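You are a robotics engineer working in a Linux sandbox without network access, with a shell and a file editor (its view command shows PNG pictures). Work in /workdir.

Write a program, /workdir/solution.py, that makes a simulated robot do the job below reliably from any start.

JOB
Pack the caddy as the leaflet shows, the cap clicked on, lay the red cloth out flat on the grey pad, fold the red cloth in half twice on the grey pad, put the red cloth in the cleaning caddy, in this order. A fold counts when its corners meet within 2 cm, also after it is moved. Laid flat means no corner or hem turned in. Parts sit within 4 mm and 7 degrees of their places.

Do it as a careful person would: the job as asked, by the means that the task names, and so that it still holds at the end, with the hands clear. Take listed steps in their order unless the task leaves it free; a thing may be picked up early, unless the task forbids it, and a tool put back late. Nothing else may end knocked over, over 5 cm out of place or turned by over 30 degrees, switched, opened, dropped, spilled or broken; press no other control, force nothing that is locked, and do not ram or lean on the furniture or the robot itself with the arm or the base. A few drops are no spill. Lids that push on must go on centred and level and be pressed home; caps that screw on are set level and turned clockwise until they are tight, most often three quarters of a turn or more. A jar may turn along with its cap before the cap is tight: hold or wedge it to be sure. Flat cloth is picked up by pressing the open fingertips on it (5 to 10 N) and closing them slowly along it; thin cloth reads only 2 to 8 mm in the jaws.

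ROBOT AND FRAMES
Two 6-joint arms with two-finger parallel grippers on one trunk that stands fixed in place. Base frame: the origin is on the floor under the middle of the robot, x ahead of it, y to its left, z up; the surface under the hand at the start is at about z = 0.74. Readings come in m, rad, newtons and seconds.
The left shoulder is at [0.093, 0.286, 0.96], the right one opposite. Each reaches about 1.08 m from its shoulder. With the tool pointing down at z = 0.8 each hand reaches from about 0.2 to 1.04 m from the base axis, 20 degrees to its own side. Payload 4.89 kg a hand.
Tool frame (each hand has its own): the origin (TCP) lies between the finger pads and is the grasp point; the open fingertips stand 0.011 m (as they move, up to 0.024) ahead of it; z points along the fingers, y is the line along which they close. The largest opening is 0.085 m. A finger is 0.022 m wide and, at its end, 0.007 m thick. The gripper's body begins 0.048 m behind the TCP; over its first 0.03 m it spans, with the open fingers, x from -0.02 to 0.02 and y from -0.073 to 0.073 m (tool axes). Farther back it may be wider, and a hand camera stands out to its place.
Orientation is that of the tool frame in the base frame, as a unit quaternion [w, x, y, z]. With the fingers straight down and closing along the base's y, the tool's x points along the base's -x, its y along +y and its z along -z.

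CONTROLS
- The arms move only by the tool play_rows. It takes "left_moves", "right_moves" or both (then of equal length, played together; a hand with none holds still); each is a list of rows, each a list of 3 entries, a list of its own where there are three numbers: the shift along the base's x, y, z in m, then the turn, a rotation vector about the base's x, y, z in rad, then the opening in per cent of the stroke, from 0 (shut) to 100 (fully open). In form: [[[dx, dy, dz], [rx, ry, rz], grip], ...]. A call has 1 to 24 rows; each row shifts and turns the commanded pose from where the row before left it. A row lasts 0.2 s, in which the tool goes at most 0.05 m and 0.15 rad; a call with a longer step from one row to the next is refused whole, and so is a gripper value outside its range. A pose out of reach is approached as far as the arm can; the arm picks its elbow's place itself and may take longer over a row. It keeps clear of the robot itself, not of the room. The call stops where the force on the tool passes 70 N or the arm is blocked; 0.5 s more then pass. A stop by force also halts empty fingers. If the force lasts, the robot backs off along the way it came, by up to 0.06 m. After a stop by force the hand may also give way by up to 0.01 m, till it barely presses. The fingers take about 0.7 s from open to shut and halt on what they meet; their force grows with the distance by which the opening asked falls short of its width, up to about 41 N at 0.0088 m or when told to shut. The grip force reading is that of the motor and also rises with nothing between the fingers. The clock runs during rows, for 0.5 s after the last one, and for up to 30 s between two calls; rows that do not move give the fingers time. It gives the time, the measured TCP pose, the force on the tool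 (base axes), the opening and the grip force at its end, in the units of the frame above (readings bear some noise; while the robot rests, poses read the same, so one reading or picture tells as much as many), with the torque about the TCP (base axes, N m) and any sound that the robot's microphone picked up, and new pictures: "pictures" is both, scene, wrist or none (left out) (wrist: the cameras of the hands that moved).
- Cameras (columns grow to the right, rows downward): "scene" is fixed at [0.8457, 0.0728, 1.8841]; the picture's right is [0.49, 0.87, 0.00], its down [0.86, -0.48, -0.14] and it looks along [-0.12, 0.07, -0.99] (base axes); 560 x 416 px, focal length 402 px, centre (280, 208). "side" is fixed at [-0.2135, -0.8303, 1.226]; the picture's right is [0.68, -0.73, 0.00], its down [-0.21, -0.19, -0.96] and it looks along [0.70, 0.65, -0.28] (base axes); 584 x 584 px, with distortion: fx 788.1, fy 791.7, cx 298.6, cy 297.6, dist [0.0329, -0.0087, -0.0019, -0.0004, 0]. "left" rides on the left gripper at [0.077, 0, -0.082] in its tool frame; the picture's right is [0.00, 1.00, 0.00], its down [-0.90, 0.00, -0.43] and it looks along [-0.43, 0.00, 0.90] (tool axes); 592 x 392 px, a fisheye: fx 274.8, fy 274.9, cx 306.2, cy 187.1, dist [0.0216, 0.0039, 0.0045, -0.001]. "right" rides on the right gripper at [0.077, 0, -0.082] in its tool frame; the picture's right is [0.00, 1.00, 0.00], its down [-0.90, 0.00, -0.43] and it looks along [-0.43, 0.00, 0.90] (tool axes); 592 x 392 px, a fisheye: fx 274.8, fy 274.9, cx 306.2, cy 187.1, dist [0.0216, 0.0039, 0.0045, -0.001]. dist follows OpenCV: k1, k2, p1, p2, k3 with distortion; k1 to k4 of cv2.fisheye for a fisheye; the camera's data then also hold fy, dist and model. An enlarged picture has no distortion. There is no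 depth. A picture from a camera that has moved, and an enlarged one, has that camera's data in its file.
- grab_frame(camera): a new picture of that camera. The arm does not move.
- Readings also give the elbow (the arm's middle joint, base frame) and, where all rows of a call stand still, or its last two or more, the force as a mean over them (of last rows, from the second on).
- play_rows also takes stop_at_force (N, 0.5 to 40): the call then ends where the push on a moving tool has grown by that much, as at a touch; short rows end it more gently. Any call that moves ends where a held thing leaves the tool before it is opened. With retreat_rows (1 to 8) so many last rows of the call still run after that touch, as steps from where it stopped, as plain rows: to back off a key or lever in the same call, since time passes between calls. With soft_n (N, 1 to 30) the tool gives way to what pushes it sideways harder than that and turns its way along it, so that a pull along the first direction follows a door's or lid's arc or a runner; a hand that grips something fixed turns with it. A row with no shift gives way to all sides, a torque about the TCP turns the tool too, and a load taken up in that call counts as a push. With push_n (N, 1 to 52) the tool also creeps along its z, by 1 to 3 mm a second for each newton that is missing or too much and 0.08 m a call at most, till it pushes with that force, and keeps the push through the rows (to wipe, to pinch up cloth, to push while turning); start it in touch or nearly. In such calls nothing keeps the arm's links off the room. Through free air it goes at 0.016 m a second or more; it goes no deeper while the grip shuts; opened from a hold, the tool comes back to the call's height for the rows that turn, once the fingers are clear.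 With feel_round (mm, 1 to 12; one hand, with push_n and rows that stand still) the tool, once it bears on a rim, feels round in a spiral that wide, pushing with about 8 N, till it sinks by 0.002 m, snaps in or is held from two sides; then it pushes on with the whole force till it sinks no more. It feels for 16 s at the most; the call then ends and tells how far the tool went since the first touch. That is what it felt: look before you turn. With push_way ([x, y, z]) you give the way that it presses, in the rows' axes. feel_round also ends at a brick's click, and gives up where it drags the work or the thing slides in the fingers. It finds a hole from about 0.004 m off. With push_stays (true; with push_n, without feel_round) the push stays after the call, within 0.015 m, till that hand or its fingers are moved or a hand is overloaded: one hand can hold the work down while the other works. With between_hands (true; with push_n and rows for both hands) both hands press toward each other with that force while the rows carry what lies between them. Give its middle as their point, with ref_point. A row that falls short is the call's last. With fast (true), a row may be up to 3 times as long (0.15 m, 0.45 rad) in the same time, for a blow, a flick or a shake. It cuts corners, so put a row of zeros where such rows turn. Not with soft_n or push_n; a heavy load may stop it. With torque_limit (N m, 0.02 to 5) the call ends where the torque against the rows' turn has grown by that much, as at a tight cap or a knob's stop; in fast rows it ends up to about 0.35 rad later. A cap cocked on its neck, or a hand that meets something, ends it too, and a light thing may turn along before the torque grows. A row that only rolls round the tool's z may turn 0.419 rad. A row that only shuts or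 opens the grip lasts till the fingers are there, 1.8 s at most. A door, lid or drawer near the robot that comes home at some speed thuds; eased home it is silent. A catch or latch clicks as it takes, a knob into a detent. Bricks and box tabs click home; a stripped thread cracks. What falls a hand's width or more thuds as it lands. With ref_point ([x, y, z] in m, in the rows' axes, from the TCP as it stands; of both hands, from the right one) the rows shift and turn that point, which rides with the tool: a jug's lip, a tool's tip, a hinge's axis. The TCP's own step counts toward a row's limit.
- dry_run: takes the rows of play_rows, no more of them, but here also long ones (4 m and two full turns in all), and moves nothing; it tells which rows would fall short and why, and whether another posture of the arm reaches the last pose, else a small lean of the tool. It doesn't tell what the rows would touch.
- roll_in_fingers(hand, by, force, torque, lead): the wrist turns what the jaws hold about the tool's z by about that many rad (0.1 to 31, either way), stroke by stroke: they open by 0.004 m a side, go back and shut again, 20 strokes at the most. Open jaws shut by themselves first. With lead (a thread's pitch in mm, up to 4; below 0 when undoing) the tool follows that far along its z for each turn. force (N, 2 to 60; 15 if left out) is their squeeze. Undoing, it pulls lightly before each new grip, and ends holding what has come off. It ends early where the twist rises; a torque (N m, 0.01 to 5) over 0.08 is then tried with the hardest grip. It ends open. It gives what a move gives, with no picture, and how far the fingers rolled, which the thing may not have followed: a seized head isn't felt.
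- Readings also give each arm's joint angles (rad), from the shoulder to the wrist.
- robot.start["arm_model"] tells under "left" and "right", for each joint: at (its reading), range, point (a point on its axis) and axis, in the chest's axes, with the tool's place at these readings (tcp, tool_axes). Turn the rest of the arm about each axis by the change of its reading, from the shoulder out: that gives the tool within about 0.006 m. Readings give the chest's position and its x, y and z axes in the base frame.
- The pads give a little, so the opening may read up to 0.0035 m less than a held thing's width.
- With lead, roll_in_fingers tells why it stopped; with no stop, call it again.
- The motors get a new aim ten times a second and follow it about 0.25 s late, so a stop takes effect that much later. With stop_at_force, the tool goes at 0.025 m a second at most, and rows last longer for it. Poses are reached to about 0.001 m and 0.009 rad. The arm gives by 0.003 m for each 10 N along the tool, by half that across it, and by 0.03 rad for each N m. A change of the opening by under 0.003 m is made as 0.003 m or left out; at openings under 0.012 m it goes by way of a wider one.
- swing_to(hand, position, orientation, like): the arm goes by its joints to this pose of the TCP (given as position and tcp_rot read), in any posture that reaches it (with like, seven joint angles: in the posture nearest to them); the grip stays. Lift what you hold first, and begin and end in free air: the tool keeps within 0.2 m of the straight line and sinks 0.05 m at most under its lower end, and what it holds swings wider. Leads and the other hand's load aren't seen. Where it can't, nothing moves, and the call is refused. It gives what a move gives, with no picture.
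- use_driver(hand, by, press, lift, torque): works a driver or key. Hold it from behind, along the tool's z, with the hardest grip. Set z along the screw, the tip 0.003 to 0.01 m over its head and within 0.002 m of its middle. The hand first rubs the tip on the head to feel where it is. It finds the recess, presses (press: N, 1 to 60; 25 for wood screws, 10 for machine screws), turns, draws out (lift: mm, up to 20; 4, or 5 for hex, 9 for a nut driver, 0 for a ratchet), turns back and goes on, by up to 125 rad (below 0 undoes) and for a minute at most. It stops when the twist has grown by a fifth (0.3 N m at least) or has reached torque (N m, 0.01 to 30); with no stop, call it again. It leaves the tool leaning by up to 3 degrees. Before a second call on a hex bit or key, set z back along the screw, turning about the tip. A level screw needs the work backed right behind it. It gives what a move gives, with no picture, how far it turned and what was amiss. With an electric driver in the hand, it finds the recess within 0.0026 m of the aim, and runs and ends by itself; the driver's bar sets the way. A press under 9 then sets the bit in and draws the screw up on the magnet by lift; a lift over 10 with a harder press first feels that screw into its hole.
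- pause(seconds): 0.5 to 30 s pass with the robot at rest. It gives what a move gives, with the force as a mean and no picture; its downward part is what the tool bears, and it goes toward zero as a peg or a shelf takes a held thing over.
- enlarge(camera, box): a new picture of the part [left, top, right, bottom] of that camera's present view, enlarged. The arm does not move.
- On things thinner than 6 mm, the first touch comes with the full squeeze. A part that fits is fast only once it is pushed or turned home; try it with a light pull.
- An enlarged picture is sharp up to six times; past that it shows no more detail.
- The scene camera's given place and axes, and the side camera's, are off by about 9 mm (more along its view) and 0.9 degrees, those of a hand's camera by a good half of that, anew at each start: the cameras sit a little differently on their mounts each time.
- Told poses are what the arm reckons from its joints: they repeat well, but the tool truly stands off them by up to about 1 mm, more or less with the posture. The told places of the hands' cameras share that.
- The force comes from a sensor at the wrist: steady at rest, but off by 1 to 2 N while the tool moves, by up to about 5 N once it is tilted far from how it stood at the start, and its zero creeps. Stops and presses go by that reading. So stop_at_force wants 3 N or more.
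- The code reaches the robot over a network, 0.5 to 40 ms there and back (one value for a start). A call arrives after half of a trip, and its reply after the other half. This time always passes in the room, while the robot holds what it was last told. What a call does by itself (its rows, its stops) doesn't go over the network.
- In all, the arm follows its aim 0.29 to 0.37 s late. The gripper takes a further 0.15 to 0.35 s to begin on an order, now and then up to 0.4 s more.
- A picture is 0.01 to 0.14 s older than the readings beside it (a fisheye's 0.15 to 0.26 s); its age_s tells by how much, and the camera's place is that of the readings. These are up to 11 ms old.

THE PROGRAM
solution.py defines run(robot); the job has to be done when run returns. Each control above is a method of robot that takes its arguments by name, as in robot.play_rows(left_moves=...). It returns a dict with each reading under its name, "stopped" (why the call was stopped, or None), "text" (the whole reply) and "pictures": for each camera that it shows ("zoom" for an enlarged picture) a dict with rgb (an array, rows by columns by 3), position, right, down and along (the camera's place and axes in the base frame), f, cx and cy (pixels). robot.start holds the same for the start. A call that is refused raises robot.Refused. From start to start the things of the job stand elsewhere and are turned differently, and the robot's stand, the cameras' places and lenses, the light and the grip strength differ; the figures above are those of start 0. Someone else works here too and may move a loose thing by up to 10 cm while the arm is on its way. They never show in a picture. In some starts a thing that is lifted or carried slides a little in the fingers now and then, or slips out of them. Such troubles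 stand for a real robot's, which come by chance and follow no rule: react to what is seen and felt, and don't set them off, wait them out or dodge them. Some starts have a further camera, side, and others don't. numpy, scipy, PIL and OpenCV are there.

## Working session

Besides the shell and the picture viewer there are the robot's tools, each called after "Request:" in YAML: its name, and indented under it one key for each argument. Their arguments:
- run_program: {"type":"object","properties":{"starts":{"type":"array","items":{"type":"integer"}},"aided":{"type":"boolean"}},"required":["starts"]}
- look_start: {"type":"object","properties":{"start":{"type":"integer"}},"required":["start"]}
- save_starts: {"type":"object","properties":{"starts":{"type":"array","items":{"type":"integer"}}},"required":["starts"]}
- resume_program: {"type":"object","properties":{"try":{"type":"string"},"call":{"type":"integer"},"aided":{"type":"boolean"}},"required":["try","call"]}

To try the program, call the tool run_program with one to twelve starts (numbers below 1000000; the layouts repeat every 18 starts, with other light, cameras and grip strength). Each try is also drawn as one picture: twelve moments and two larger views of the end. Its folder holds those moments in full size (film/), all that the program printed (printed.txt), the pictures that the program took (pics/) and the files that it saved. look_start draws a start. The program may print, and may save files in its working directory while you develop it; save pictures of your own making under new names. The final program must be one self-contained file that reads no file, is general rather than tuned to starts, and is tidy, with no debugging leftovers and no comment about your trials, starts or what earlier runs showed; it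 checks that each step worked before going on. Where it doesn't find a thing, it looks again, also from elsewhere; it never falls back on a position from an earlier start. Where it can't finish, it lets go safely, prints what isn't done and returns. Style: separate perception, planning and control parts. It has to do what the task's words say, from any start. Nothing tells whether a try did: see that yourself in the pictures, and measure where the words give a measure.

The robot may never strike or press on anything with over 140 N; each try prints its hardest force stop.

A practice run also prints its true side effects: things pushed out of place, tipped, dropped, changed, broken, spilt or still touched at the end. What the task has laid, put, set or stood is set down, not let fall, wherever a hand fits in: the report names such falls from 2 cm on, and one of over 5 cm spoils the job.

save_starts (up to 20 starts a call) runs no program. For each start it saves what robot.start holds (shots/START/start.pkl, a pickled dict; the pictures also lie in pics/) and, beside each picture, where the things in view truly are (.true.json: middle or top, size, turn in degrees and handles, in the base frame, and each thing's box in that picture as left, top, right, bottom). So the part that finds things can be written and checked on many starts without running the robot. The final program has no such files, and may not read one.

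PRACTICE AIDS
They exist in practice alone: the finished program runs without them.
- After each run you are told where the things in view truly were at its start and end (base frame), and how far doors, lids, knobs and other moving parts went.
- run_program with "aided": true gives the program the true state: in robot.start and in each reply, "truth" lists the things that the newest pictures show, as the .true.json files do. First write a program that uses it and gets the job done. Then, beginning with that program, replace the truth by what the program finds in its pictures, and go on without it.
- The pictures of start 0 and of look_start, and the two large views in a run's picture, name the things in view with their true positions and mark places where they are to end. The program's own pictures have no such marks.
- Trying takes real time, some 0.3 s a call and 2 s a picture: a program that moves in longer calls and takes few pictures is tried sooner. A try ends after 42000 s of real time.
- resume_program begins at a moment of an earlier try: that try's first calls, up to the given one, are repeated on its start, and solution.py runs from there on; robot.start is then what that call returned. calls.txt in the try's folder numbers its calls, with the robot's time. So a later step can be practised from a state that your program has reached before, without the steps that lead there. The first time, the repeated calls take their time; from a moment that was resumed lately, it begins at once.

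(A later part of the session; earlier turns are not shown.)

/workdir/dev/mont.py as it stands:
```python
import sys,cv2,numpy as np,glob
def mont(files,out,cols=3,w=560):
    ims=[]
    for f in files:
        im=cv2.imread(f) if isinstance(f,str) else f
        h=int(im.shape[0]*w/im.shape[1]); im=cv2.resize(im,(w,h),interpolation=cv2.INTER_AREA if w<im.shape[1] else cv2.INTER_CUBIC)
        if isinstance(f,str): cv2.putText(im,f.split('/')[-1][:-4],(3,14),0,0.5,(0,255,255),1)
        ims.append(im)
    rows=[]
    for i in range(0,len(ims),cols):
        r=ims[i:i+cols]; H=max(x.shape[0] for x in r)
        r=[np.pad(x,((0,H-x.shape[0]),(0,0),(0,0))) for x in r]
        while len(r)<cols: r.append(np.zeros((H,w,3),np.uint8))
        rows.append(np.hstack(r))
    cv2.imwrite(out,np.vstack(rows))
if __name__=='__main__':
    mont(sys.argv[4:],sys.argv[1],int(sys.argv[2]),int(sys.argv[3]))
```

```bash
cd /workdir/dev; P=../runs/051_start115/pics; python3 mont.py ../v/a.png 4 330 $P/245_zoom.png $P/251_zoom.png $P/255_zoom.png $P/256_zoom.png $P/292_zoom.png $P/297_zoom.png $P/302_zoom.png $P/303_zoom.png $P/339_zoom.png $P/344_zoom.png $P/348_zoom.png $P/349_zoom.png $P/385_zoom.png $P/390_zoom.png $P/394_zoom.png $P/395_zoom.png; cat src/35_parts.py
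```

```text
# ======================================================================================
# Perception: the loose parts
# ======================================================================================

# The doubt about a part's pose: on a level top, propped on something, and between the fingers.
RESTING = (0.01, 0.01, 0.0, 0.0, 0.0, 0.3)
PROPPED = (0.01, 0.01, 0.01, 0.25, 0.25, 0.25)
GRIPPED = (0.004, 0.001, 0.004, 0.01, 0.1, 0.01)
WIDE_REACHES = (0.015, 0.008, 0.004, 0.002)
FAIR_FIT, GOOD_FIT, SURE_FIT = 0.55, 0.68, 0.79


def lathe(*profile):
    """Corners of a solid of revolution about z, from pairs of radius and height."""
    angles = np.arange(32) * math.pi / 16
    return [[r * math.cos(a), r * math.sin(a), z] for r, z in profile for a in angles]


class Piece:
    """A convex piece of a part, of one colour; joined names the faces that others cover."""

    def __init__(self, corners, colour, tint=None, joined=(), label=(1.0, 1.0)):
        hull = ConvexHull(corners)
        self.corners, self.colour, self.tint, self.label = hull.points, colour, tint, label
        self.faces = hull.equations
        self.planes = np.unique(hull.equations.round(7), axis=0)
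        self.bare = ~(self.faces[:, :3] @ np.reshape(joined, (-1, 3)).T > 0.999).any(1)
        self.face, slot = np.divmod(np.arange(3 * len(self.faces)), 3)
        self.neighbour = hull.neighbors[self.face, slot]
        self.apex, self.a, self.b = (hull.points[hull.simplices[self.face, (slot + k) % 3]]
                                     for k in range(3))

    def entry(self, eye, rays):
        """How far each ray runs from the eye to this piece; infinity where it misses."""
        height = self.planes[:, :3] @ eye + self.planes[:, 3]
        slope = rays @ self.planes[:, :3].T
        slope[np.abs(slope) < 1e-9] = 1e-9
        reach = -height / slope
        enters = np.where(slope < 0, reach, 0.0).max(1)
        return np.where(enters < np.where(slope > 0, reach, np.inf).min(1), enters, np.inf)

    def outline(self, eye):
        """Edges round the faces that show from the eye."""
        shown = self.bare & (self.faces[:, :3] @ eye + self.faces[:, 3] > 0)
        rim = np.flatnonzero(shown[self.face] & ~shown[self.neighbour])
        lengths = np.linalg.norm(self.b[rim] - self.a[rim], axis=1)
        counts = np.ceil(lengths / 0.003).astype(int)
        share = np.concatenate([[]] + [(np.arange(n) + 0.5) / n for n in counts])[:, None]
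        a, b, apex = (np.repeat(v[rim], counts, axis=0) for v in (self.a, self.b, self.apex))
        along = (b - a) / np.repeat(lengths, counts)[:, None]
        out = (a - apex) - along * ((a - apex) * along).sum(1, keepdims=True)
        points = a + share * (b - a)
        edges = Edges(points, along, out / np.linalg.norm(out, axis=1, keepdims=True), self.tint)
        return edges.only(~self.labelled(points))

    def labelled(self, points):
        return (points[:, 2] > self.label[0]) & (points[:, 2] < self.label[1])


class Part:
    """A loose part; its frame lies in its middle, and z points up when it is in its place.

    rests lists the part's axes that can point up as it lies or stands, the wanted one first;
    grips lists (point, closing axis, width, squeeze) for the fingers; twins lists the turns that
    leave it as it is, or is None for a round part. It is known by the colour of its first piece."""

    def __init__(self, name, pieces, rests, grips, twins):
        self.name, self.pieces, self.grips = name, pieces, grips
        self.round = twins is None
        self.twins = [turn(UP * k * math.pi / 12) for k in range(24)] if self.round else twins
        self.corners = np.vstack([p.corners for p in pieces])
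        self.size = np.ptp(self.corners, axis=0)
        self.rests = [turn(unit(np.cross(up, UP) + [1e-9, 0, 0]) * math.acos(up[2])) for up in rests]
        self.key = pieces[0].colour
        grid = np.stack(np.meshgrid(*[np.linspace(-s / 2 + 0.006, s / 2 - 0.006, max(2, int(s / 0.011)))
                                      for s in self.size]), -1).reshape(-1, 3)
        depth = np.max([-(grid @ p.planes[:, :3].T + p.planes[:, 3]).max(1) for p in pieces], axis=0)
        self.balls = np.column_stack([grid, np.full(len(grid), 0.007)])[depth > -0.003]

    def resting(self, R, point, level):
        """The pose in which the part, turned by R, rests on this level over the point."""
        return Pose(at_height(point, level - (self.corners @ R[2]).min()), R)

    def boxes(self, pose):
        return [Box(pose @ Pose((p.corners.min(0) + p.corners.max(0)) / 2),
                    np.ptp(p.corners, axis=0), self.round) for p in self.pieces]

    def nearest_twin(self, pose, like):
        """The pose that looks like the first and is turned most like the second."""
        if self.round:
            tilt = np.cross(like.R[:, 2], pose.R[:, 2])
            angle = math.atan2(np.linalg.norm(tilt), like.R[:, 2] @ pose.R[:, 2])
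            return Pose(pose.p, turn(unit(tilt + 1e-9 * like.R[:, 0]) * angle) @ like.R)
        return Pose(pose.p, max((pose.R @ t for t in self.twins),
                                key=lambda R: np.trace(R.T @ like.R)))

    def offset(self, pose, other):
        """How far (m, rad) the part is from one pose to the other."""
        return (np.linalg.norm(pose.p - other.p),
                np.linalg.norm(turn_between(self.nearest_twin(pose, other).R, other.R)))

    def balls_at(self, pose):
        return np.column_stack([pose.apply(self.balls[:, :3]), self.balls[:, 3]])

    def first_hits(self, eye, rays):
        """The piece that each ray meets first (-1 for none), and how far away."""
        reach = np.array([p.entry(eye, rays) for p in self.pieces])
        return np.where(np.isfinite(reach.min(0)), reach.argmin(0), -1), reach.min(0)

    def edges(self, eye):
        edges = Edges()
        for piece in self.pieces:
            if piece.tint is None:
                continue
            outline = piece.outline(eye)
            if not len(outline.points):
                continue
            away = outline.points - eye
            distance = np.linalg.norm(away, axis=1)
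            rays = away / distance[:, None]
            _, reach = self.first_hits(eye, rays)
            aside = np.cross(rays, outline.along)
            aside *= (np.sign((aside * outline.outward).sum(1))
                      / (np.linalg.norm(aside, axis=1) + 1e-9))[:, None]
            behind, _ = self.first_hits(eye, away + 0.0015 * aside)
            alike = np.array([p.colour == piece.colour for p in self.pieces] + [False])[behind]
            edges += outline.only((reach > distance - 0.001) & ~alike)
        return edges


BOTTLE = Part("mister bottle",
              [Piece(lathe((0.021, -0.063), (0.021, 0.0242), (0.0177, 0.0298), (0.012, 0.0366)),
                     "blue", BLUISH, [UP], label=(-0.033, 0.018)),
               Piece(lathe((0.011, 0.0366), (0.011, 0.0488)), "white", WHITISH, [-UP]),
               Piece(lathe((0.0067, 0.0488), (0.0067, 0.063)), "white", WHITISH, [-UP])],
              [(0, 0, 1), (1, 0, 0)], [((0, 0, 0.012), (0, 1, 0), 0.042, 0.008)], None)
CAP = Part("mister cap", [Piece(lathe((0.0145, -0.016), (0.0145, 0.016)), "white", WHITISH)],
           [(0, 0, 1), (1, 0, 0)], [((0, 0, 0.002), (0, 1, 0), 0.029, 0.006)], None)
ERASER_LAYERS = [brick(span, (-0.0225, 0.0225), (-0.0425, 0.0425))
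                 for span in ((0.0082, 0.0123), (-0.0082, 0.0082), (-0.0123, -0.0082))]
ERASER_CORE = Piece(ERASER_LAYERS[1], "yellow", YELLOWISH, [(1, 0, 0), (-1, 0, 0)])
ERASER = Part("felt eraser", [ERASER_CORE, Piece(ERASER_LAYERS[0], "dark"), Piece(ERASER_LAYERS[2], "dark")],
              [(0, 0, 1), (0, 1, 0), (1, 0, 0)],
              [((0, 0, 0.026), (1, 0, 0), 0.025, 0.014), ((0, 0, 0.026), (0, 1, 0), 0.045, 0.02)],
              [np.diag(d) for d in ((1, 1, 1), (-1, -1, 1), (1, -1, -1), (-1, 1, -1))])
# Seen from above, an eraser that lies flat shows nothing but felt.
FELT = Part(ERASER.name, [Piece(ERASER_LAYERS[0], "dark", DARK, [(-1, 0, 0)]), ERASER_CORE,
                          Piece(ERASER_LAYERS[2], "dark")], [(1, 0, 0)], ERASER.grips, ERASER.twins)
BRUSH = Part("dusting brush",
             [Piece(brick((-0.008, 0.008), (-0.008, 0.008), (-0.0675, 0.0115)), "red", REDDISH, [UP]),
              Piece(brick((-0.019, 0.019), (-0.008, 0.008), (0.0115, 0.031)), "grey"),
              Piece(brick((-0.018, 0.018), (-0.007, 0.007), (0.031, 0.0685)), "wood", WOODEN, [-UP])],
             [(0, 1, 0), (1, 0, 0)],
             [((0, 0, 0.02), (1, 0, 0), 0.038, 0.008), ((0, 0, 0.02), (0, 1, 0), 0.016, 0.008)],
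             [np.diag(d) for d in ((1, 1, 1), (-1, -1, 1))])
PARTS = (BOTTLE, CAP, ERASER, BRUSH)


class Patch:
    """A sparse grid of a view's pixels round a point, against which poses of a part are scored."""

    def __init__(self, view, point, radius, count=44):
        half = radius / view.pixel_size(point)
        steps = np.linspace(-half, half, count)
        grid = np.round(view.project(point) + np.stack(np.meshgrid(steps, steps), -1)).astype(int)
        self.shape, self.view = grid.shape[:2], view
        self.pixels = np.clip(grid.reshape(-1, 2), 0, view.lens.size - 1)
        self.rays = view.rays(grid.reshape(-1, 2))
        self.seen = view.shows(view.pose.p + self.rays * np.linalg.norm(point - view.pose.p))

    def mask(self, colour):
        return getattr(self.view.colours, colour)[self.pixels[:, 1], self.pixels[:, 0]] & self.seen

    def paint(self, part, pose):
        """For each pixel, the piece of the part that should show there; -1 for none, -2 for a label."""
        eye, rays = pose.inverse().apply(self.view.pose.p), self.rays @ pose.R
        pieces, reach = part.first_hits(eye, rays)
        first = np.flatnonzero(pieces == 0)
        pieces[first[part.pieces[0].labelled(eye + rays[first] * reach[first, None])]] = -2
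        return pieces

    def likeness(self, part, pose):
        """0 to 1: how well the colours bear out the part at this pose."""
        pieces = self.paint(part, pose)
        shown = (pieces >= 0) & self.seen
        key = self.mask(part.key)
        if ((pieces == 0) & self.seen).sum() < 4:
            return 0.0
        near = ndimage.binary_dilation((pieces != -1).reshape(self.shape), iterations=4).ravel()
        stray = (key & near & (pieces == -1)).sum()
        right = sum((self.mask("grey" if p.colour in ("white", "dark") else p.colour)
                     & (pieces == i)).sum() for i, p in enumerate(part.pieces))
        own = (key & (pieces == 0)).sum() / (((pieces == 0) & self.seen).sum() + stray)
        in_view = min(1.0, 3.0 * shown.sum() / (pieces >= 0).sum())
        return in_view * (0.5 * own + 0.5 * right / (shown.sum() + stray))


def colour_blobs(view, colour, outline):
    """Middles (pixels) of the patches of one colour that lie over the table, largest first."""
    least, bridge = {"white": (0.015, 0.0), "red": (0.009, 0.0), "blue": (0.004, 0.05),
                     "yellow": (0.003, 0.004), "dark": (0.02, 0.0)}[colour]
    level = TABLE_HEIGHT + 0.02
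    pixel = view.pixel_size(view.on_level(view.lens.size / 2.0, level))
    mask = getattr(view.colours, colour).astype(np.uint8)
    mask = cv2.morphologyEx(mask, cv2.MORPH_OPEN, np.ones((max(2, int(least / pixel)),) * 2))
    labels, count = ndimage.label(cv2.dilate(mask, np.ones((1 + int(bridge / pixel),) * 2)))
    blobs = []
    for index, window in enumerate(ndimage.find_objects(labels), 1):
        rows, columns = np.nonzero((labels[window] == index) & (mask[window] > 0))
        middle = np.array([columns.mean() + window[1].start, rows.mean() + window[0].start])
        point = view.on_level(middle, level)
        area = len(rows) * view.pixel_size(point) ** 2
        if 1.2e-4 < area < 8e-3 and view.shows([point])[0] and within(outline, point, 0.02):
            blobs.append((area, middle))
    return [middle for _, middle in sorted(blobs, key=lambda b: -b[0])]


def refine_part(part, pose, views, doubt=RESTING, reaches=(0.01, 0.005, 0.0025, 0.0015)):
    """The pose near this one that fits the views best, and a score (0 to 1) that trusts the last view most."""
    fitted, share = fit_pose(part, pose, views, doubt, reaches)
    patch = Patch(views[-1], fitted.p, 0.6 * part.size.max() + 0.012)
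    fits = [(fitted, 0.6 * patch.likeness(part, fitted) + 0.4 * share)]
    if part is ERASER and abs(pose.R[2, 0]) > 0.7:
        felt_up = pose.R if pose.R[2, 0] > 0 else pose.R * [-1, -1, 1]
        fits.append(refine_part(FELT, Pose(pose.p, felt_up), views, doubt, reaches))
    return max(fits, key=lambda fit: fit[1])


def reconsider(part, fit, view, doubt=RESTING):
    """A poor fit of a long part that lies, or a better one: shifted along it, or turned end for end."""
    pose, score = fit
    if pose is None or score > SURE_FIT or part is CAP or abs(pose.R[2, 2]) > 0.5:
        return fit
    rivals = [refine_part(part, Pose(pose.p + run * at_height(pose.R[:, 2], 0.0), turn(UP * angle) @ pose.R),
                          [view], doubt, WIDE_REACHES)
              for angle in (0.0, math.pi) for run in (-0.03, -0.012, 0.012, 0.03)]
    return max([fit] + rivals, key=lambda rival: rival[1] - 0.04 * (rival is not fit))


def spot_part(part, view, outline, level_at, doubt=RESTING, phantoms=()):
    """The pose of the part, near a resting one, that fits the view best, and its score (0 to 1).

    A pose counts less where it is partly hidden, and at the phantoms: places where it was sought in vain.
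    """
    best = (None, 0.0)
    for middle in colour_blobs(view, part.key, outline)[:8]:
        guesses = []
        for number, rest in enumerate(part.rests):
            anchor = view.on_level(middle, part.resting(rest, UP, TABLE_HEIGHT).p[2])
            level = level_at(anchor)
            patch = Patch(view, anchor, part.size.max() * (0.9 if part is BRUSH else 0.75) + 0.01, 36)
            half_turn = part in (ERASER, FELT, CAP)
            yaws = [0.0] if part.round and not number else np.arange(0, 6.28 / (1 + half_turn), 0.3927)
            for yaw in yaws:
                pose = part.resting(turn(UP * yaw) @ rest, anchor, level)
                drawn = patch.pixels[patch.paint(part, pose) == 0]
                if len(drawn):
                    pose = pose.shifted(view.on_level(middle, pose.p[2])
                                        - view.on_level(drawn.mean(0), pose.p[2]))
                    guesses.append((patch.likeness(part, pose) - 0.04 * number, number, pose))
        for likeness, number, pose in sorted(guesses, key=lambda g: -g[0])[:5]:
            if likeness > 0.3:
                pose, score = refine_part(part, pose, [view], doubt)
                score -= (0.04 * number + 0.2 * np.mean(~view.shows(pose.apply(part.balls[:, :3])))
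                          + 0.12 * any(np.linalg.norm(pose.p - point) < 0.02 for point in phantoms))
                if within(outline, pose.p) and view.screens.distances(pose.p)[0] > 0.002:
                    best = max(best, (pose, score), key=lambda b: b[1])
        if best[1] > SURE_FIT:
            break
    return reconsider(part, best, view, doubt)


def hollowness(view, cap):
    """How much darker the middle of the cap's end that faces the camera is than that end's rim."""
    end = np.array([0.0, 0.0, math.copysign(0.016, cap.R[:, 2] @ (view.pose.p - cap.p))])
    rim, *inner = (view.sample(view.project(cap.apply(Edges.ring(end, r, BRIGHT).points))[None],
                               view.colours.level) for r in (0.0128, 0.008, 0.004))
    return math.log(np.median(rim) / np.percentile(inner, 20))
```

View /workdir/v/a.png

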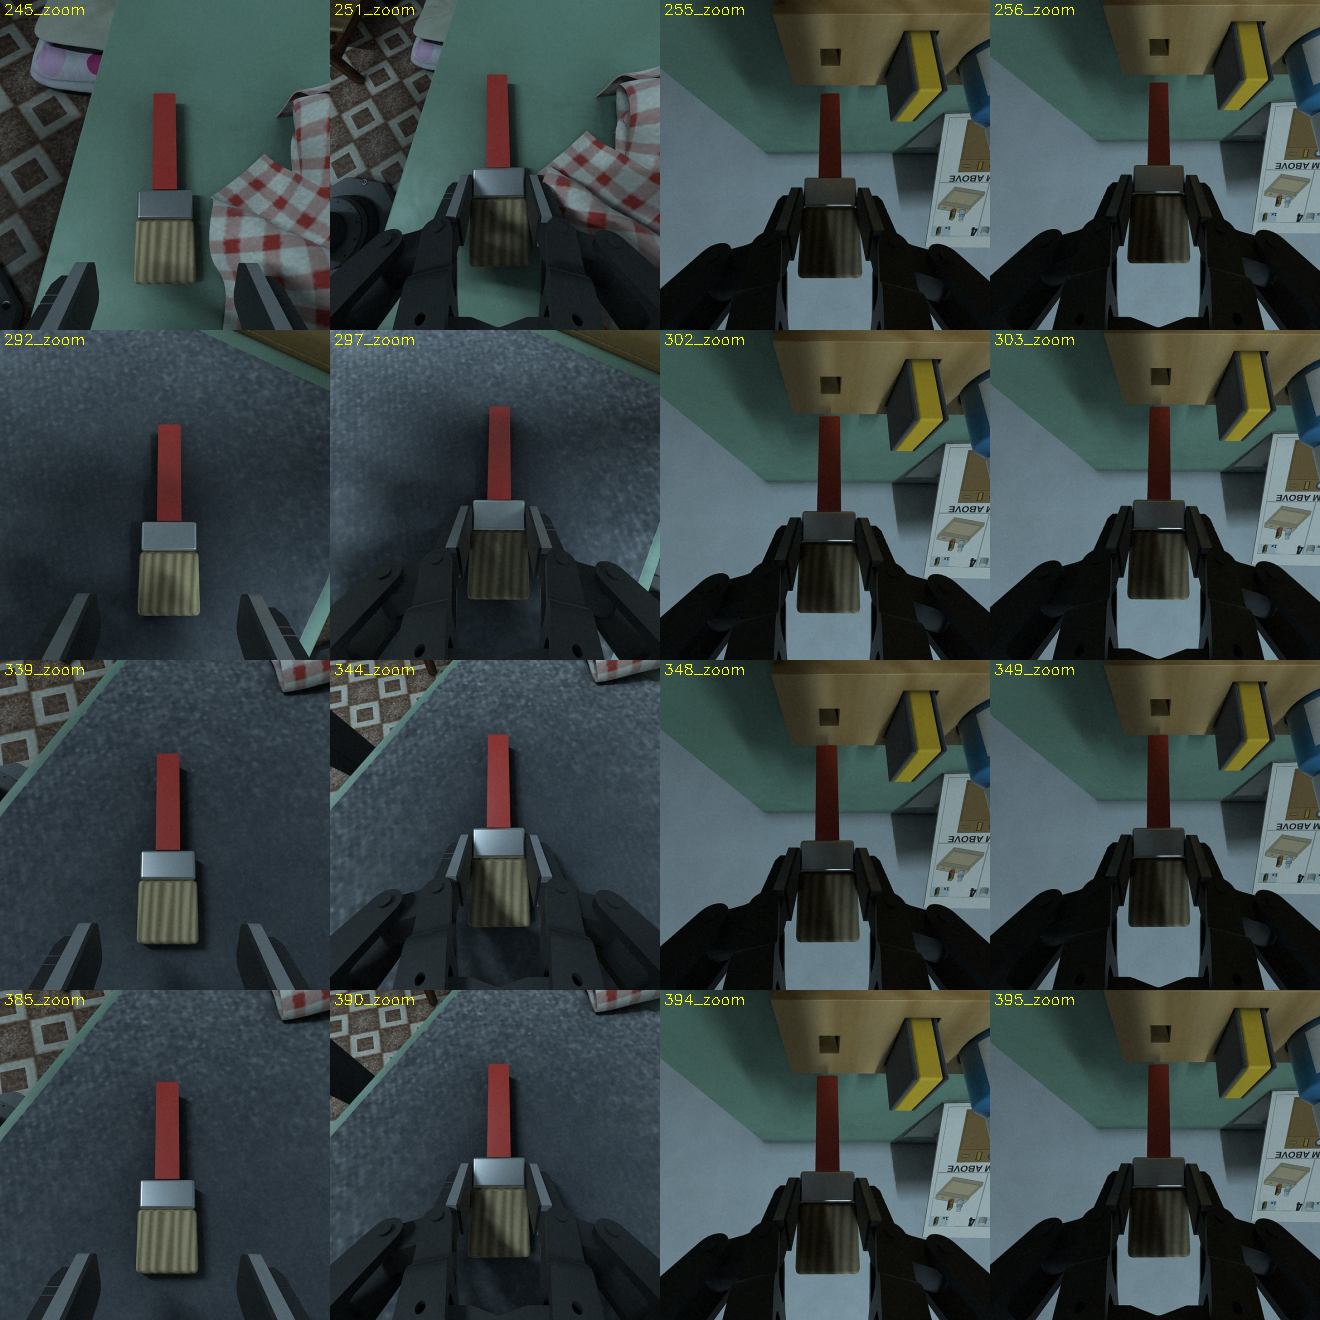

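```bash
cd /workdir/dev; cat mk.py dbg.py build.py v_.py; sed -n 100,130p ../runs/051_start111/calls.txt; cat ../runs/051_start111/printed.txt
```

```text
"""mk.py run cp body.py : build a resumable test"""
import sys,pickle,subprocess
d=open(f'/workdir/runs/{sys.argv[1]}/cp_{sys.argv[2]}.pkl','rb').read()
body=open(sys.argv[3]).read()
open('/tmp/body.py','w').write('CP=%r\n'%d+'''
def run(robot):
    open('cp.pkl','wb').write(CP)
    try:
        room, rig, survey = resumed(robot, 'cp.pkl'); LIMIT[0] = 1e9
        body(rig, room, survey)
    except Exception:
        log(traceback.format_exc())
'''+body)
subprocess.run(['python3','build.py','dbg.py','/tmp/body.py'])
import pickle, time, traceback
np.set_printoptions(precision=4, suppress=True, linewidth=170)
T0 = time.time(); TRUE = {}; NPIC = [0]; LASTPIC = [0]
def log(*a):
    with open('log.txt', 'a') as f: print(*a, file=f)
def keep(name, obj): pickle.dump(obj, open(name + '.pkl', 'wb'))
def note(reply):
    for t in reply.get('truth', []) or []:
        TRUE[t['name'], 'centre' in t] = t
def truth(name, centre=True): return TRUE.get((name, centre))
def pictured(rig, cam, reply):
    note(reply); NPIC[0] += 1; LASTPIC[0] = next(iter(reply["pictures"].values()))
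LIMIT = [700]
def played(rig, paths, count, options):
    r = rig.reading
    if time.time() - T0 > LIMIT[0]: raise RuntimeError('time limit')
    extra = [l[:170] for l in r['text'].split('\n') if l.strip() and not l.startswith(('left_', 'right_', 'chest', 'time_s', 'left joints', 'right joints', 'stopped', 'truth'))]
    log('    t%.1f' % r['time_s'], count, {k: v for k, v in options.items() if k != 'push_way'} or '', *['%s %s gap %.1f gf %.0f F %s' % (h[0], rig.pose(h).p, 1000 * rig.gap(h), r[h + '_grip_force'], rig.force(h).round(1)) for h in paths], 'STOP ' + r['stopped'][:130] if r['stopped'] else '', extra or '')
def off(rig, part, pose):
    t = truth(part.name)
    if not t: return ''
    return 'err %s tilt %.1f/%s' % (((pose.p - t['centre']) * 1000).round(1), math.degrees(math.acos(min(1, abs(pose.R[2, 2])))), t.get('tilt'))
def caddy_off(rig, pose):
    t = truth('cleaning caddy')
    if not t: return ''
    return 'err %s yaw %.1f/%s' % (((pose.raised(0.021).p - t['centre']) * 1000).round(1), math.degrees(bearing(pose.R[:, 0])), t.get('yaw'))
def told(s):
    r = s.room
    log('overview caddy', caddy_off(s.rig, r.caddy), 'heap', r.heap and (r.heap.pose.p, r.heap.half), *['\n    %s %s' % (p.name, off(s.rig, p, q)) for p, q in r.loose.items()])
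def where(rig, hand, part, tag):
    ld = rig.loads[hand]
    log('  at', tag, 'seat off', ((rig.pose(hand) @ ld[1]).p - rig.room.seat(part).p) * 1000 if ld else (rig.pose(hand).p - rig.room.seat(part).p) * 1000, 'T', rig.reading[hand + '_ft_torque'])
def checkpoint(rig, name):
    r = rig.room
    keep('cp_' + name, dict(cams={n: (c.correction.p, c.correction.R, c.gains) for n, c in rig.cameras.items()}, pad=(r.pad.p, r.pad.R), outline=r.outline, brink=r.brink, **({'caddy': (r.caddy.p, r.caddy.R)} if r.caddy else {}), packed=[p.name for p in r.packed], t=rig.reading['time_s']))
    log('CHECKPOINT', name, 't', rig.reading['time_s'], 'pics', NPIC[0], 'real', round(time.time() - T0))
def resumed(robot, cp):
    """rig for a resumed run; cp is a checkpoint pickle"""
    d = pickle.load(open(cp, 'rb'))
    robot.start['pictures'] = {}
    for n in HANDS + ('scene',):
        r = robot.grab_frame(camera=n); note(r); robot.start['pictures'][n] = r['pictures'][n]
    room = Room(); rig = Rig(robot, room); survey = Survey(rig, room)
    for n, (p, R, g) in d['cams'].items():
        rig.cameras[n].correction = Pose(p, R); rig.cameras[n].gains = g
    room.pad = Pose(*d['pad']); room.packed = {p for p in PARTS if p.name in d['packed']}
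    scene = View(rig.cameras['scene'], robot.start['pictures']['scene'], np.vstack([rig.balls(h) for h in HANDS]))
    room.outline = d.get('outline', None)
    if room.outline is None: room.outline = spot_table(scene, room.pad)
    room.brink = d.get('brink', 0.192)
    room.leaflet = spot_leaflet(scene, room.pad); room.caddy = Pose(*d['caddy']) if 'caddy' in d else Caddy.spot(scene, room.table)
    for h in HANDS:
        if rig.gap(h) < 0.008: rig.asked[h] = 0.0
    return room, rig, survey
NSHEET = [0]
def true_corners(rig):
    t = truth('red cloth')
    return (np.array(t['own_corners']), t['lies_open']) if t and 'own_corners' in t else (np.zeros((0, 3)), 0)
def sheet_seen(rig, S, tag=''):
    tc, opened = true_corners(rig); NSHEET[0] += 1
    im = np.clip(S.rgb * 200 / np.percentile(S.rgb[S.mask > 0], 95), 0, 255).astype(np.uint8).copy()
    cv2.polylines(im, [S.plan.cell(S.outline).round().astype(np.int32)], True, (255, 255, 0), 1)
    im = np.ascontiguousarray(im.transpose(1, 0, 2)[::-1, ::-1]); H, W = im.shape[:2]
    def px(p): c = S.plan.cell(p); return (int(W - 1 - c[1]), int(H - 1 - c[0]))
    for e, col in zip(S.hems(), [(0, 255, 0), (255, 160, 0), (60, 60, 255)]): cv2.polylines(im, [np.array([px(p) for p in e.line], np.int32)], False, col, 2)
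    keep('sheet%02d' % NSHEET[0], dict(rgb=S.rgb.astype(np.float16), seen=S.seen, origin=S.plan.origin, z=S.plan.z, true=tc, eye=S.eye))
    for p in tc: cv2.circle(im, px(p), 4, (0, 255, 255), 2)
    cv2.putText(im, '%s %.0f%% true %.0f t%.0f' % (tag, 100 * S.share, 100 * opened if opened <= 1.5 else opened, rig.reading['time_s']), (5, 22), 0, 0.7, (255, 255, 0), 2)
    cv2.imwrite('sheet%02d.png' % NSHEET[0], im[..., ::-1])
    log('SHEET', NSHEET[0], tag, 'area %.3f' % S.share, 'true', opened, (1000 * tc).round().astype(int).tolist(), 'hems', ['%.0f/%.0f' % (1000 * e.length, 1000 * e.merit) for e in S.hems()], 't%.0f' % rig.reading['time_s'], 'real', round(time.time() - T0))
def side_shot(rig, p, size=0.5):
    try:
        r = rig.robot.grab_frame(camera='side') if 'side' not in SIDE else None
        if r: SIDE['side'] = r['pictures']['side']
        q = SIDE['side']; L = Lens(q); e = told_pose(q); u = L.pixels(e.inverse().apply(p)); h = L.f[0] * size / 2 / np.linalg.norm(p - e.p)
        u = np.clip(u, h, L.size - h); r = rig.robot.enlarge(camera='side', box=[int(v) for v in (*(u - h), *(u + h))]); note(r); return r
    except Exception as ex:
        r = rig.robot.grab_frame(camera='scene'); note(r); return r
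SIDE = {}
def tips_vs_corners(rig, hands):
    tc, _ = true_corners(rig); out = []
    for h in hands:
        tip = rig.pose(h) @ Pose([0, 0, 0.024])
        if len(tc):
            k = np.linalg.norm(tc - tip.p, axis=1).argmin(); out.append('%s gap %.1f gf %.0f corner%d in tool %s' % (h[0], 1000 * rig.gap(h), rig.squeeze(h), k, (1000 * tip.inverse().apply(tc[k])).round(0)))
        else: out.append('%s gap %.1f gf %.0f' % (h[0], 1000 * rig.gap(h), rig.squeeze(h)))
    return out
def pinched(rig, holds):
    log('  PINCHED', ['%s gap %.1f gf %.0f' % (h[0], 1000 * rig.gap(h), rig.squeeze(h)) for h in holds])
def planned(f, c):
    log('  PLAN cost %.1f way %s' % (c.cost, c.way.round(1)), 'FLIP' * getattr(c, 'flip', 0), *['%s %s yaw %.2f lean %.2f draw %.0f -> %s swing %.2f lean %.2f' % (h[0], x.p.round(3), x.yaw, np.linalg.norm(x.tilt), 1000 * x.draw, c.end[h].p.round(3), c.end[h].yaw - x.yaw, np.linalg.norm(c.end[h].tilt)) for h, x in c.start.items()])
    fn = 'sheet%02d.png' % f.shown if hasattr(f, 'shown') else None
    if fn:
        im = cv2.imread(fn); H, W = im.shape[:2]
        def px(p): q = f.sheet.plan.cell(p); return (int(W - 1 - q[1]), int(H - 1 - q[0]))
        for x in c.start.values():
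            o = x.opened().p
            for s in (1, -1): cv2.line(im, px(o + s * 0.024 * x.line + 0.011 * heading(x.yaw)), px(o + s * 0.024 * x.line - 0.011 * heading(x.yaw)), (255, 0, 255), 5)
        cv2.imwrite(fn, im)
def hung(rig, span):
    m = (rig.pose('left').p + rig.pose('right').p) / 2; m = m if m[0] > 0.5 else rig.room.pad.p
    r = side_shot(rig, at_height(m, (m[2] + 0.74) / 2), 0.55 if m[2] > 1 else 0.4); NSHEET[0] += 1
    cv2.imwrite('sheet%02d.png' % NSHEET[0], next(iter(r['pictures'].values()))['rgb'][..., ::-1])
    log('  HUNG span %.3f' % span, *tips_vs_corners(rig, HANDS), [rig.force(h).round(1) for h in HANDS])
NTIP = [0]; TIPS = [True]
def tipshot(rig, hands, tag, dz=0.0, size=0.09):
    if not TIPS[0]: return
    for h in hands:
        p = rig.pose(h).apply([0, 0, 0.022]) + dz * UP
        rig.zoom(h, p, size); NTIP[0] += 1
        cv2.imwrite('tip%02d_%03d_%s_%s.png' % (NSHEET[0], NTIP[0], h[0], tag), LASTPIC[0]['rgb'][..., ::-1])
def keep_shot(tag):
    NTIP[0] += 1; cv2.imwrite('tip%02d_%03d_%s.png' % (NSHEET[0], NTIP[0], tag), LASTPIC[0]['rgb'][..., ::-1])
def corners_now(rig, tag):
    rig.rest(); note(rig.robot.grab_frame(camera='scene')); tc, o = true_corners(rig)
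    log('  CORNERS', tag, 't%.0f' % rig.reading['time_s'], o, (tc * 1000).round().astype(int).tolist()); return tc
def quad_seen(f, tag):
    sheet = f.inspect(); q = Quad(sheet); sheet_seen(f.rig, sheet, tag); f.sheet = sheet; f.shown = NSHEET[0]
    log('  QUAD', (q.corners[:, :2] * 1000).round().astype(int).tolist(), 'len', (q.lengths * 1000).round(), 'blunt', (q.blunt * 1000).round(), 'ragged %.0f' % (1000 * q.ragged))
    return q
def balance(rig, h):
    q = rig.pose(h); F = rig.force(h); T = np.array(rig.reading[h + '_ft_torque'])
    return 'F %.1f off %.0f z %.4f' % (F[2], 1000 * (T @ q.R[:, 0]) / -max(F[2], 1), q.apply([0, 0, finger_reach(rig.gap(h))])[2])
def corner_spread(rig):
    tc, o = true_corners(rig); d = cdist(tc, tc)
    return 'pairs 01 %.0f 12 %.0f 23 %.0f 30 %.0f 02 %.0f 13 %.0f' % tuple(1000 * d[a, b] for a, b in ((0, 1), (1, 2), (2, 3), (3, 0), (0, 2), (1, 3)))
def shot(rig, tag, p=None, size=0.3):
    rig.rest(); r = side_shot(rig, rig.room.pad.p + 0.03 * UP if p is None else p, size); NTIP[0] += 1
    cv2.imwrite('tip%02d_%03d_side_%s.png' % (NSHEET[0], NTIP[0], tag), next(iter(r['pictures'].values()))['rgb'][..., ::-1])
    tc, o = true_corners(rig); log('  SHOT', tag, o, (tc * 1000).round().astype(int).tolist(), truth('red cloth').get('top_z'), ['%s gap %.1f gf %.0f' % (h[0], 1000 * rig.gap(h), rig.squeeze(h)) for h in HANDS])
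def inspected(f, sheet):
    sheet_seen(f.rig, sheet); f.sheet = sheet; f.shown = NSHEET[0]
    try:
        q = Quad(sheet)
        log('  QUAD', (q.corners[:, :2] * 1000).round().astype(int).tolist(), 'len', (q.lengths * 1000).round(), 'blunt', (q.blunt * 1000).round(), 'ragged %.0f' % (1000 * q.ragged))
    except Exception as e: log('  QUAD failed', e)
def debug_start(robot):
    import os, re
    note(robot.start); cwd = os.getcwd(); m = re.search(r'start(\d+)', cwd)
    key = np.round(robot.start['pictures']['scene']['position'], 4).tolist()
    n = min(KEYS, key=lambda k: np.linalg.norm(np.array(KEYS[k]) - key)) if KEYS else -1
    LIMIT[0] = TIME_LIMIT
    log('START', n, cwd, key)
KEYS, VARIANTS, TIME_LIMIT = {}, {}, 1300
import glob,sys,os
D=os.path.dirname(os.path.abspath(__file__))
def source(): return "\n\n".join(open(f).read().rstrip()+"\n" for f in sorted(glob.glob(D+'/src/*.py')))
def clean(): return ''.join(l for l in source().splitlines(True) if not l.rstrip().endswith('#D'))
if __name__=='__main__':
    s=source()
    open(D+'/lib.py','w').write(s)
    open(D+'/clean.py','w').write(clean())
    if sys.argv[1:]==['final']: s=clean(); sys.argv[1:]=[]
    for extra in sys.argv[1:]:
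        s+="\n\n"+open(extra).read()
    compile(s,'solution.py','exec')
    open(D+'/../solution.py','w').write(s)
    print(len(s.splitlines()),'lines')
KEYS, VARIANTS, TIME_LIMIT = {}, {}, 9000
100 158.4 s play_rows
101 159.4 s pause
102 159.4 s enlarge
103 166.7 s play_rows
104 167.8 s pause
105 167.8 s enlarge
106 169.1 s play_rows
107 170.1 s pause
108 170.1 s enlarge
109 171.0 s play_rows
110 174.2 s play_rows
111 176.2 s play_rows
112 177.7 s play_rows
113 179.9 s play_rows
114 180.9 s play_rows
115 182.3 s play_rows
116 186.6 s play_rows
117 187.6 s pause
118 187.6 s grab_frame
119 188.1 s enlarge
120 188.1 s enlarge
121 188.3 s enlarge
122 188.5 s enlarge
123 191.8 s play_rows
124 192.8 s pause
125 192.8 s enlarge
126 192.9 s enlarge
127 196.0 s play_rows
128 197.0 s pause
129 197.0 s enlarge
130 201.4 s play_rows
Trying again, as stopped in row 8 (left hand): the held thing left the tool; the commanded pose is now the measured one.
Giving up, as the mister cap is not to be seen.
Not done: pack the mister cap, pack the felt eraser, pack the dusting brush, lay the cloth flat, fold it once, fold it again, put it in the caddy.
```

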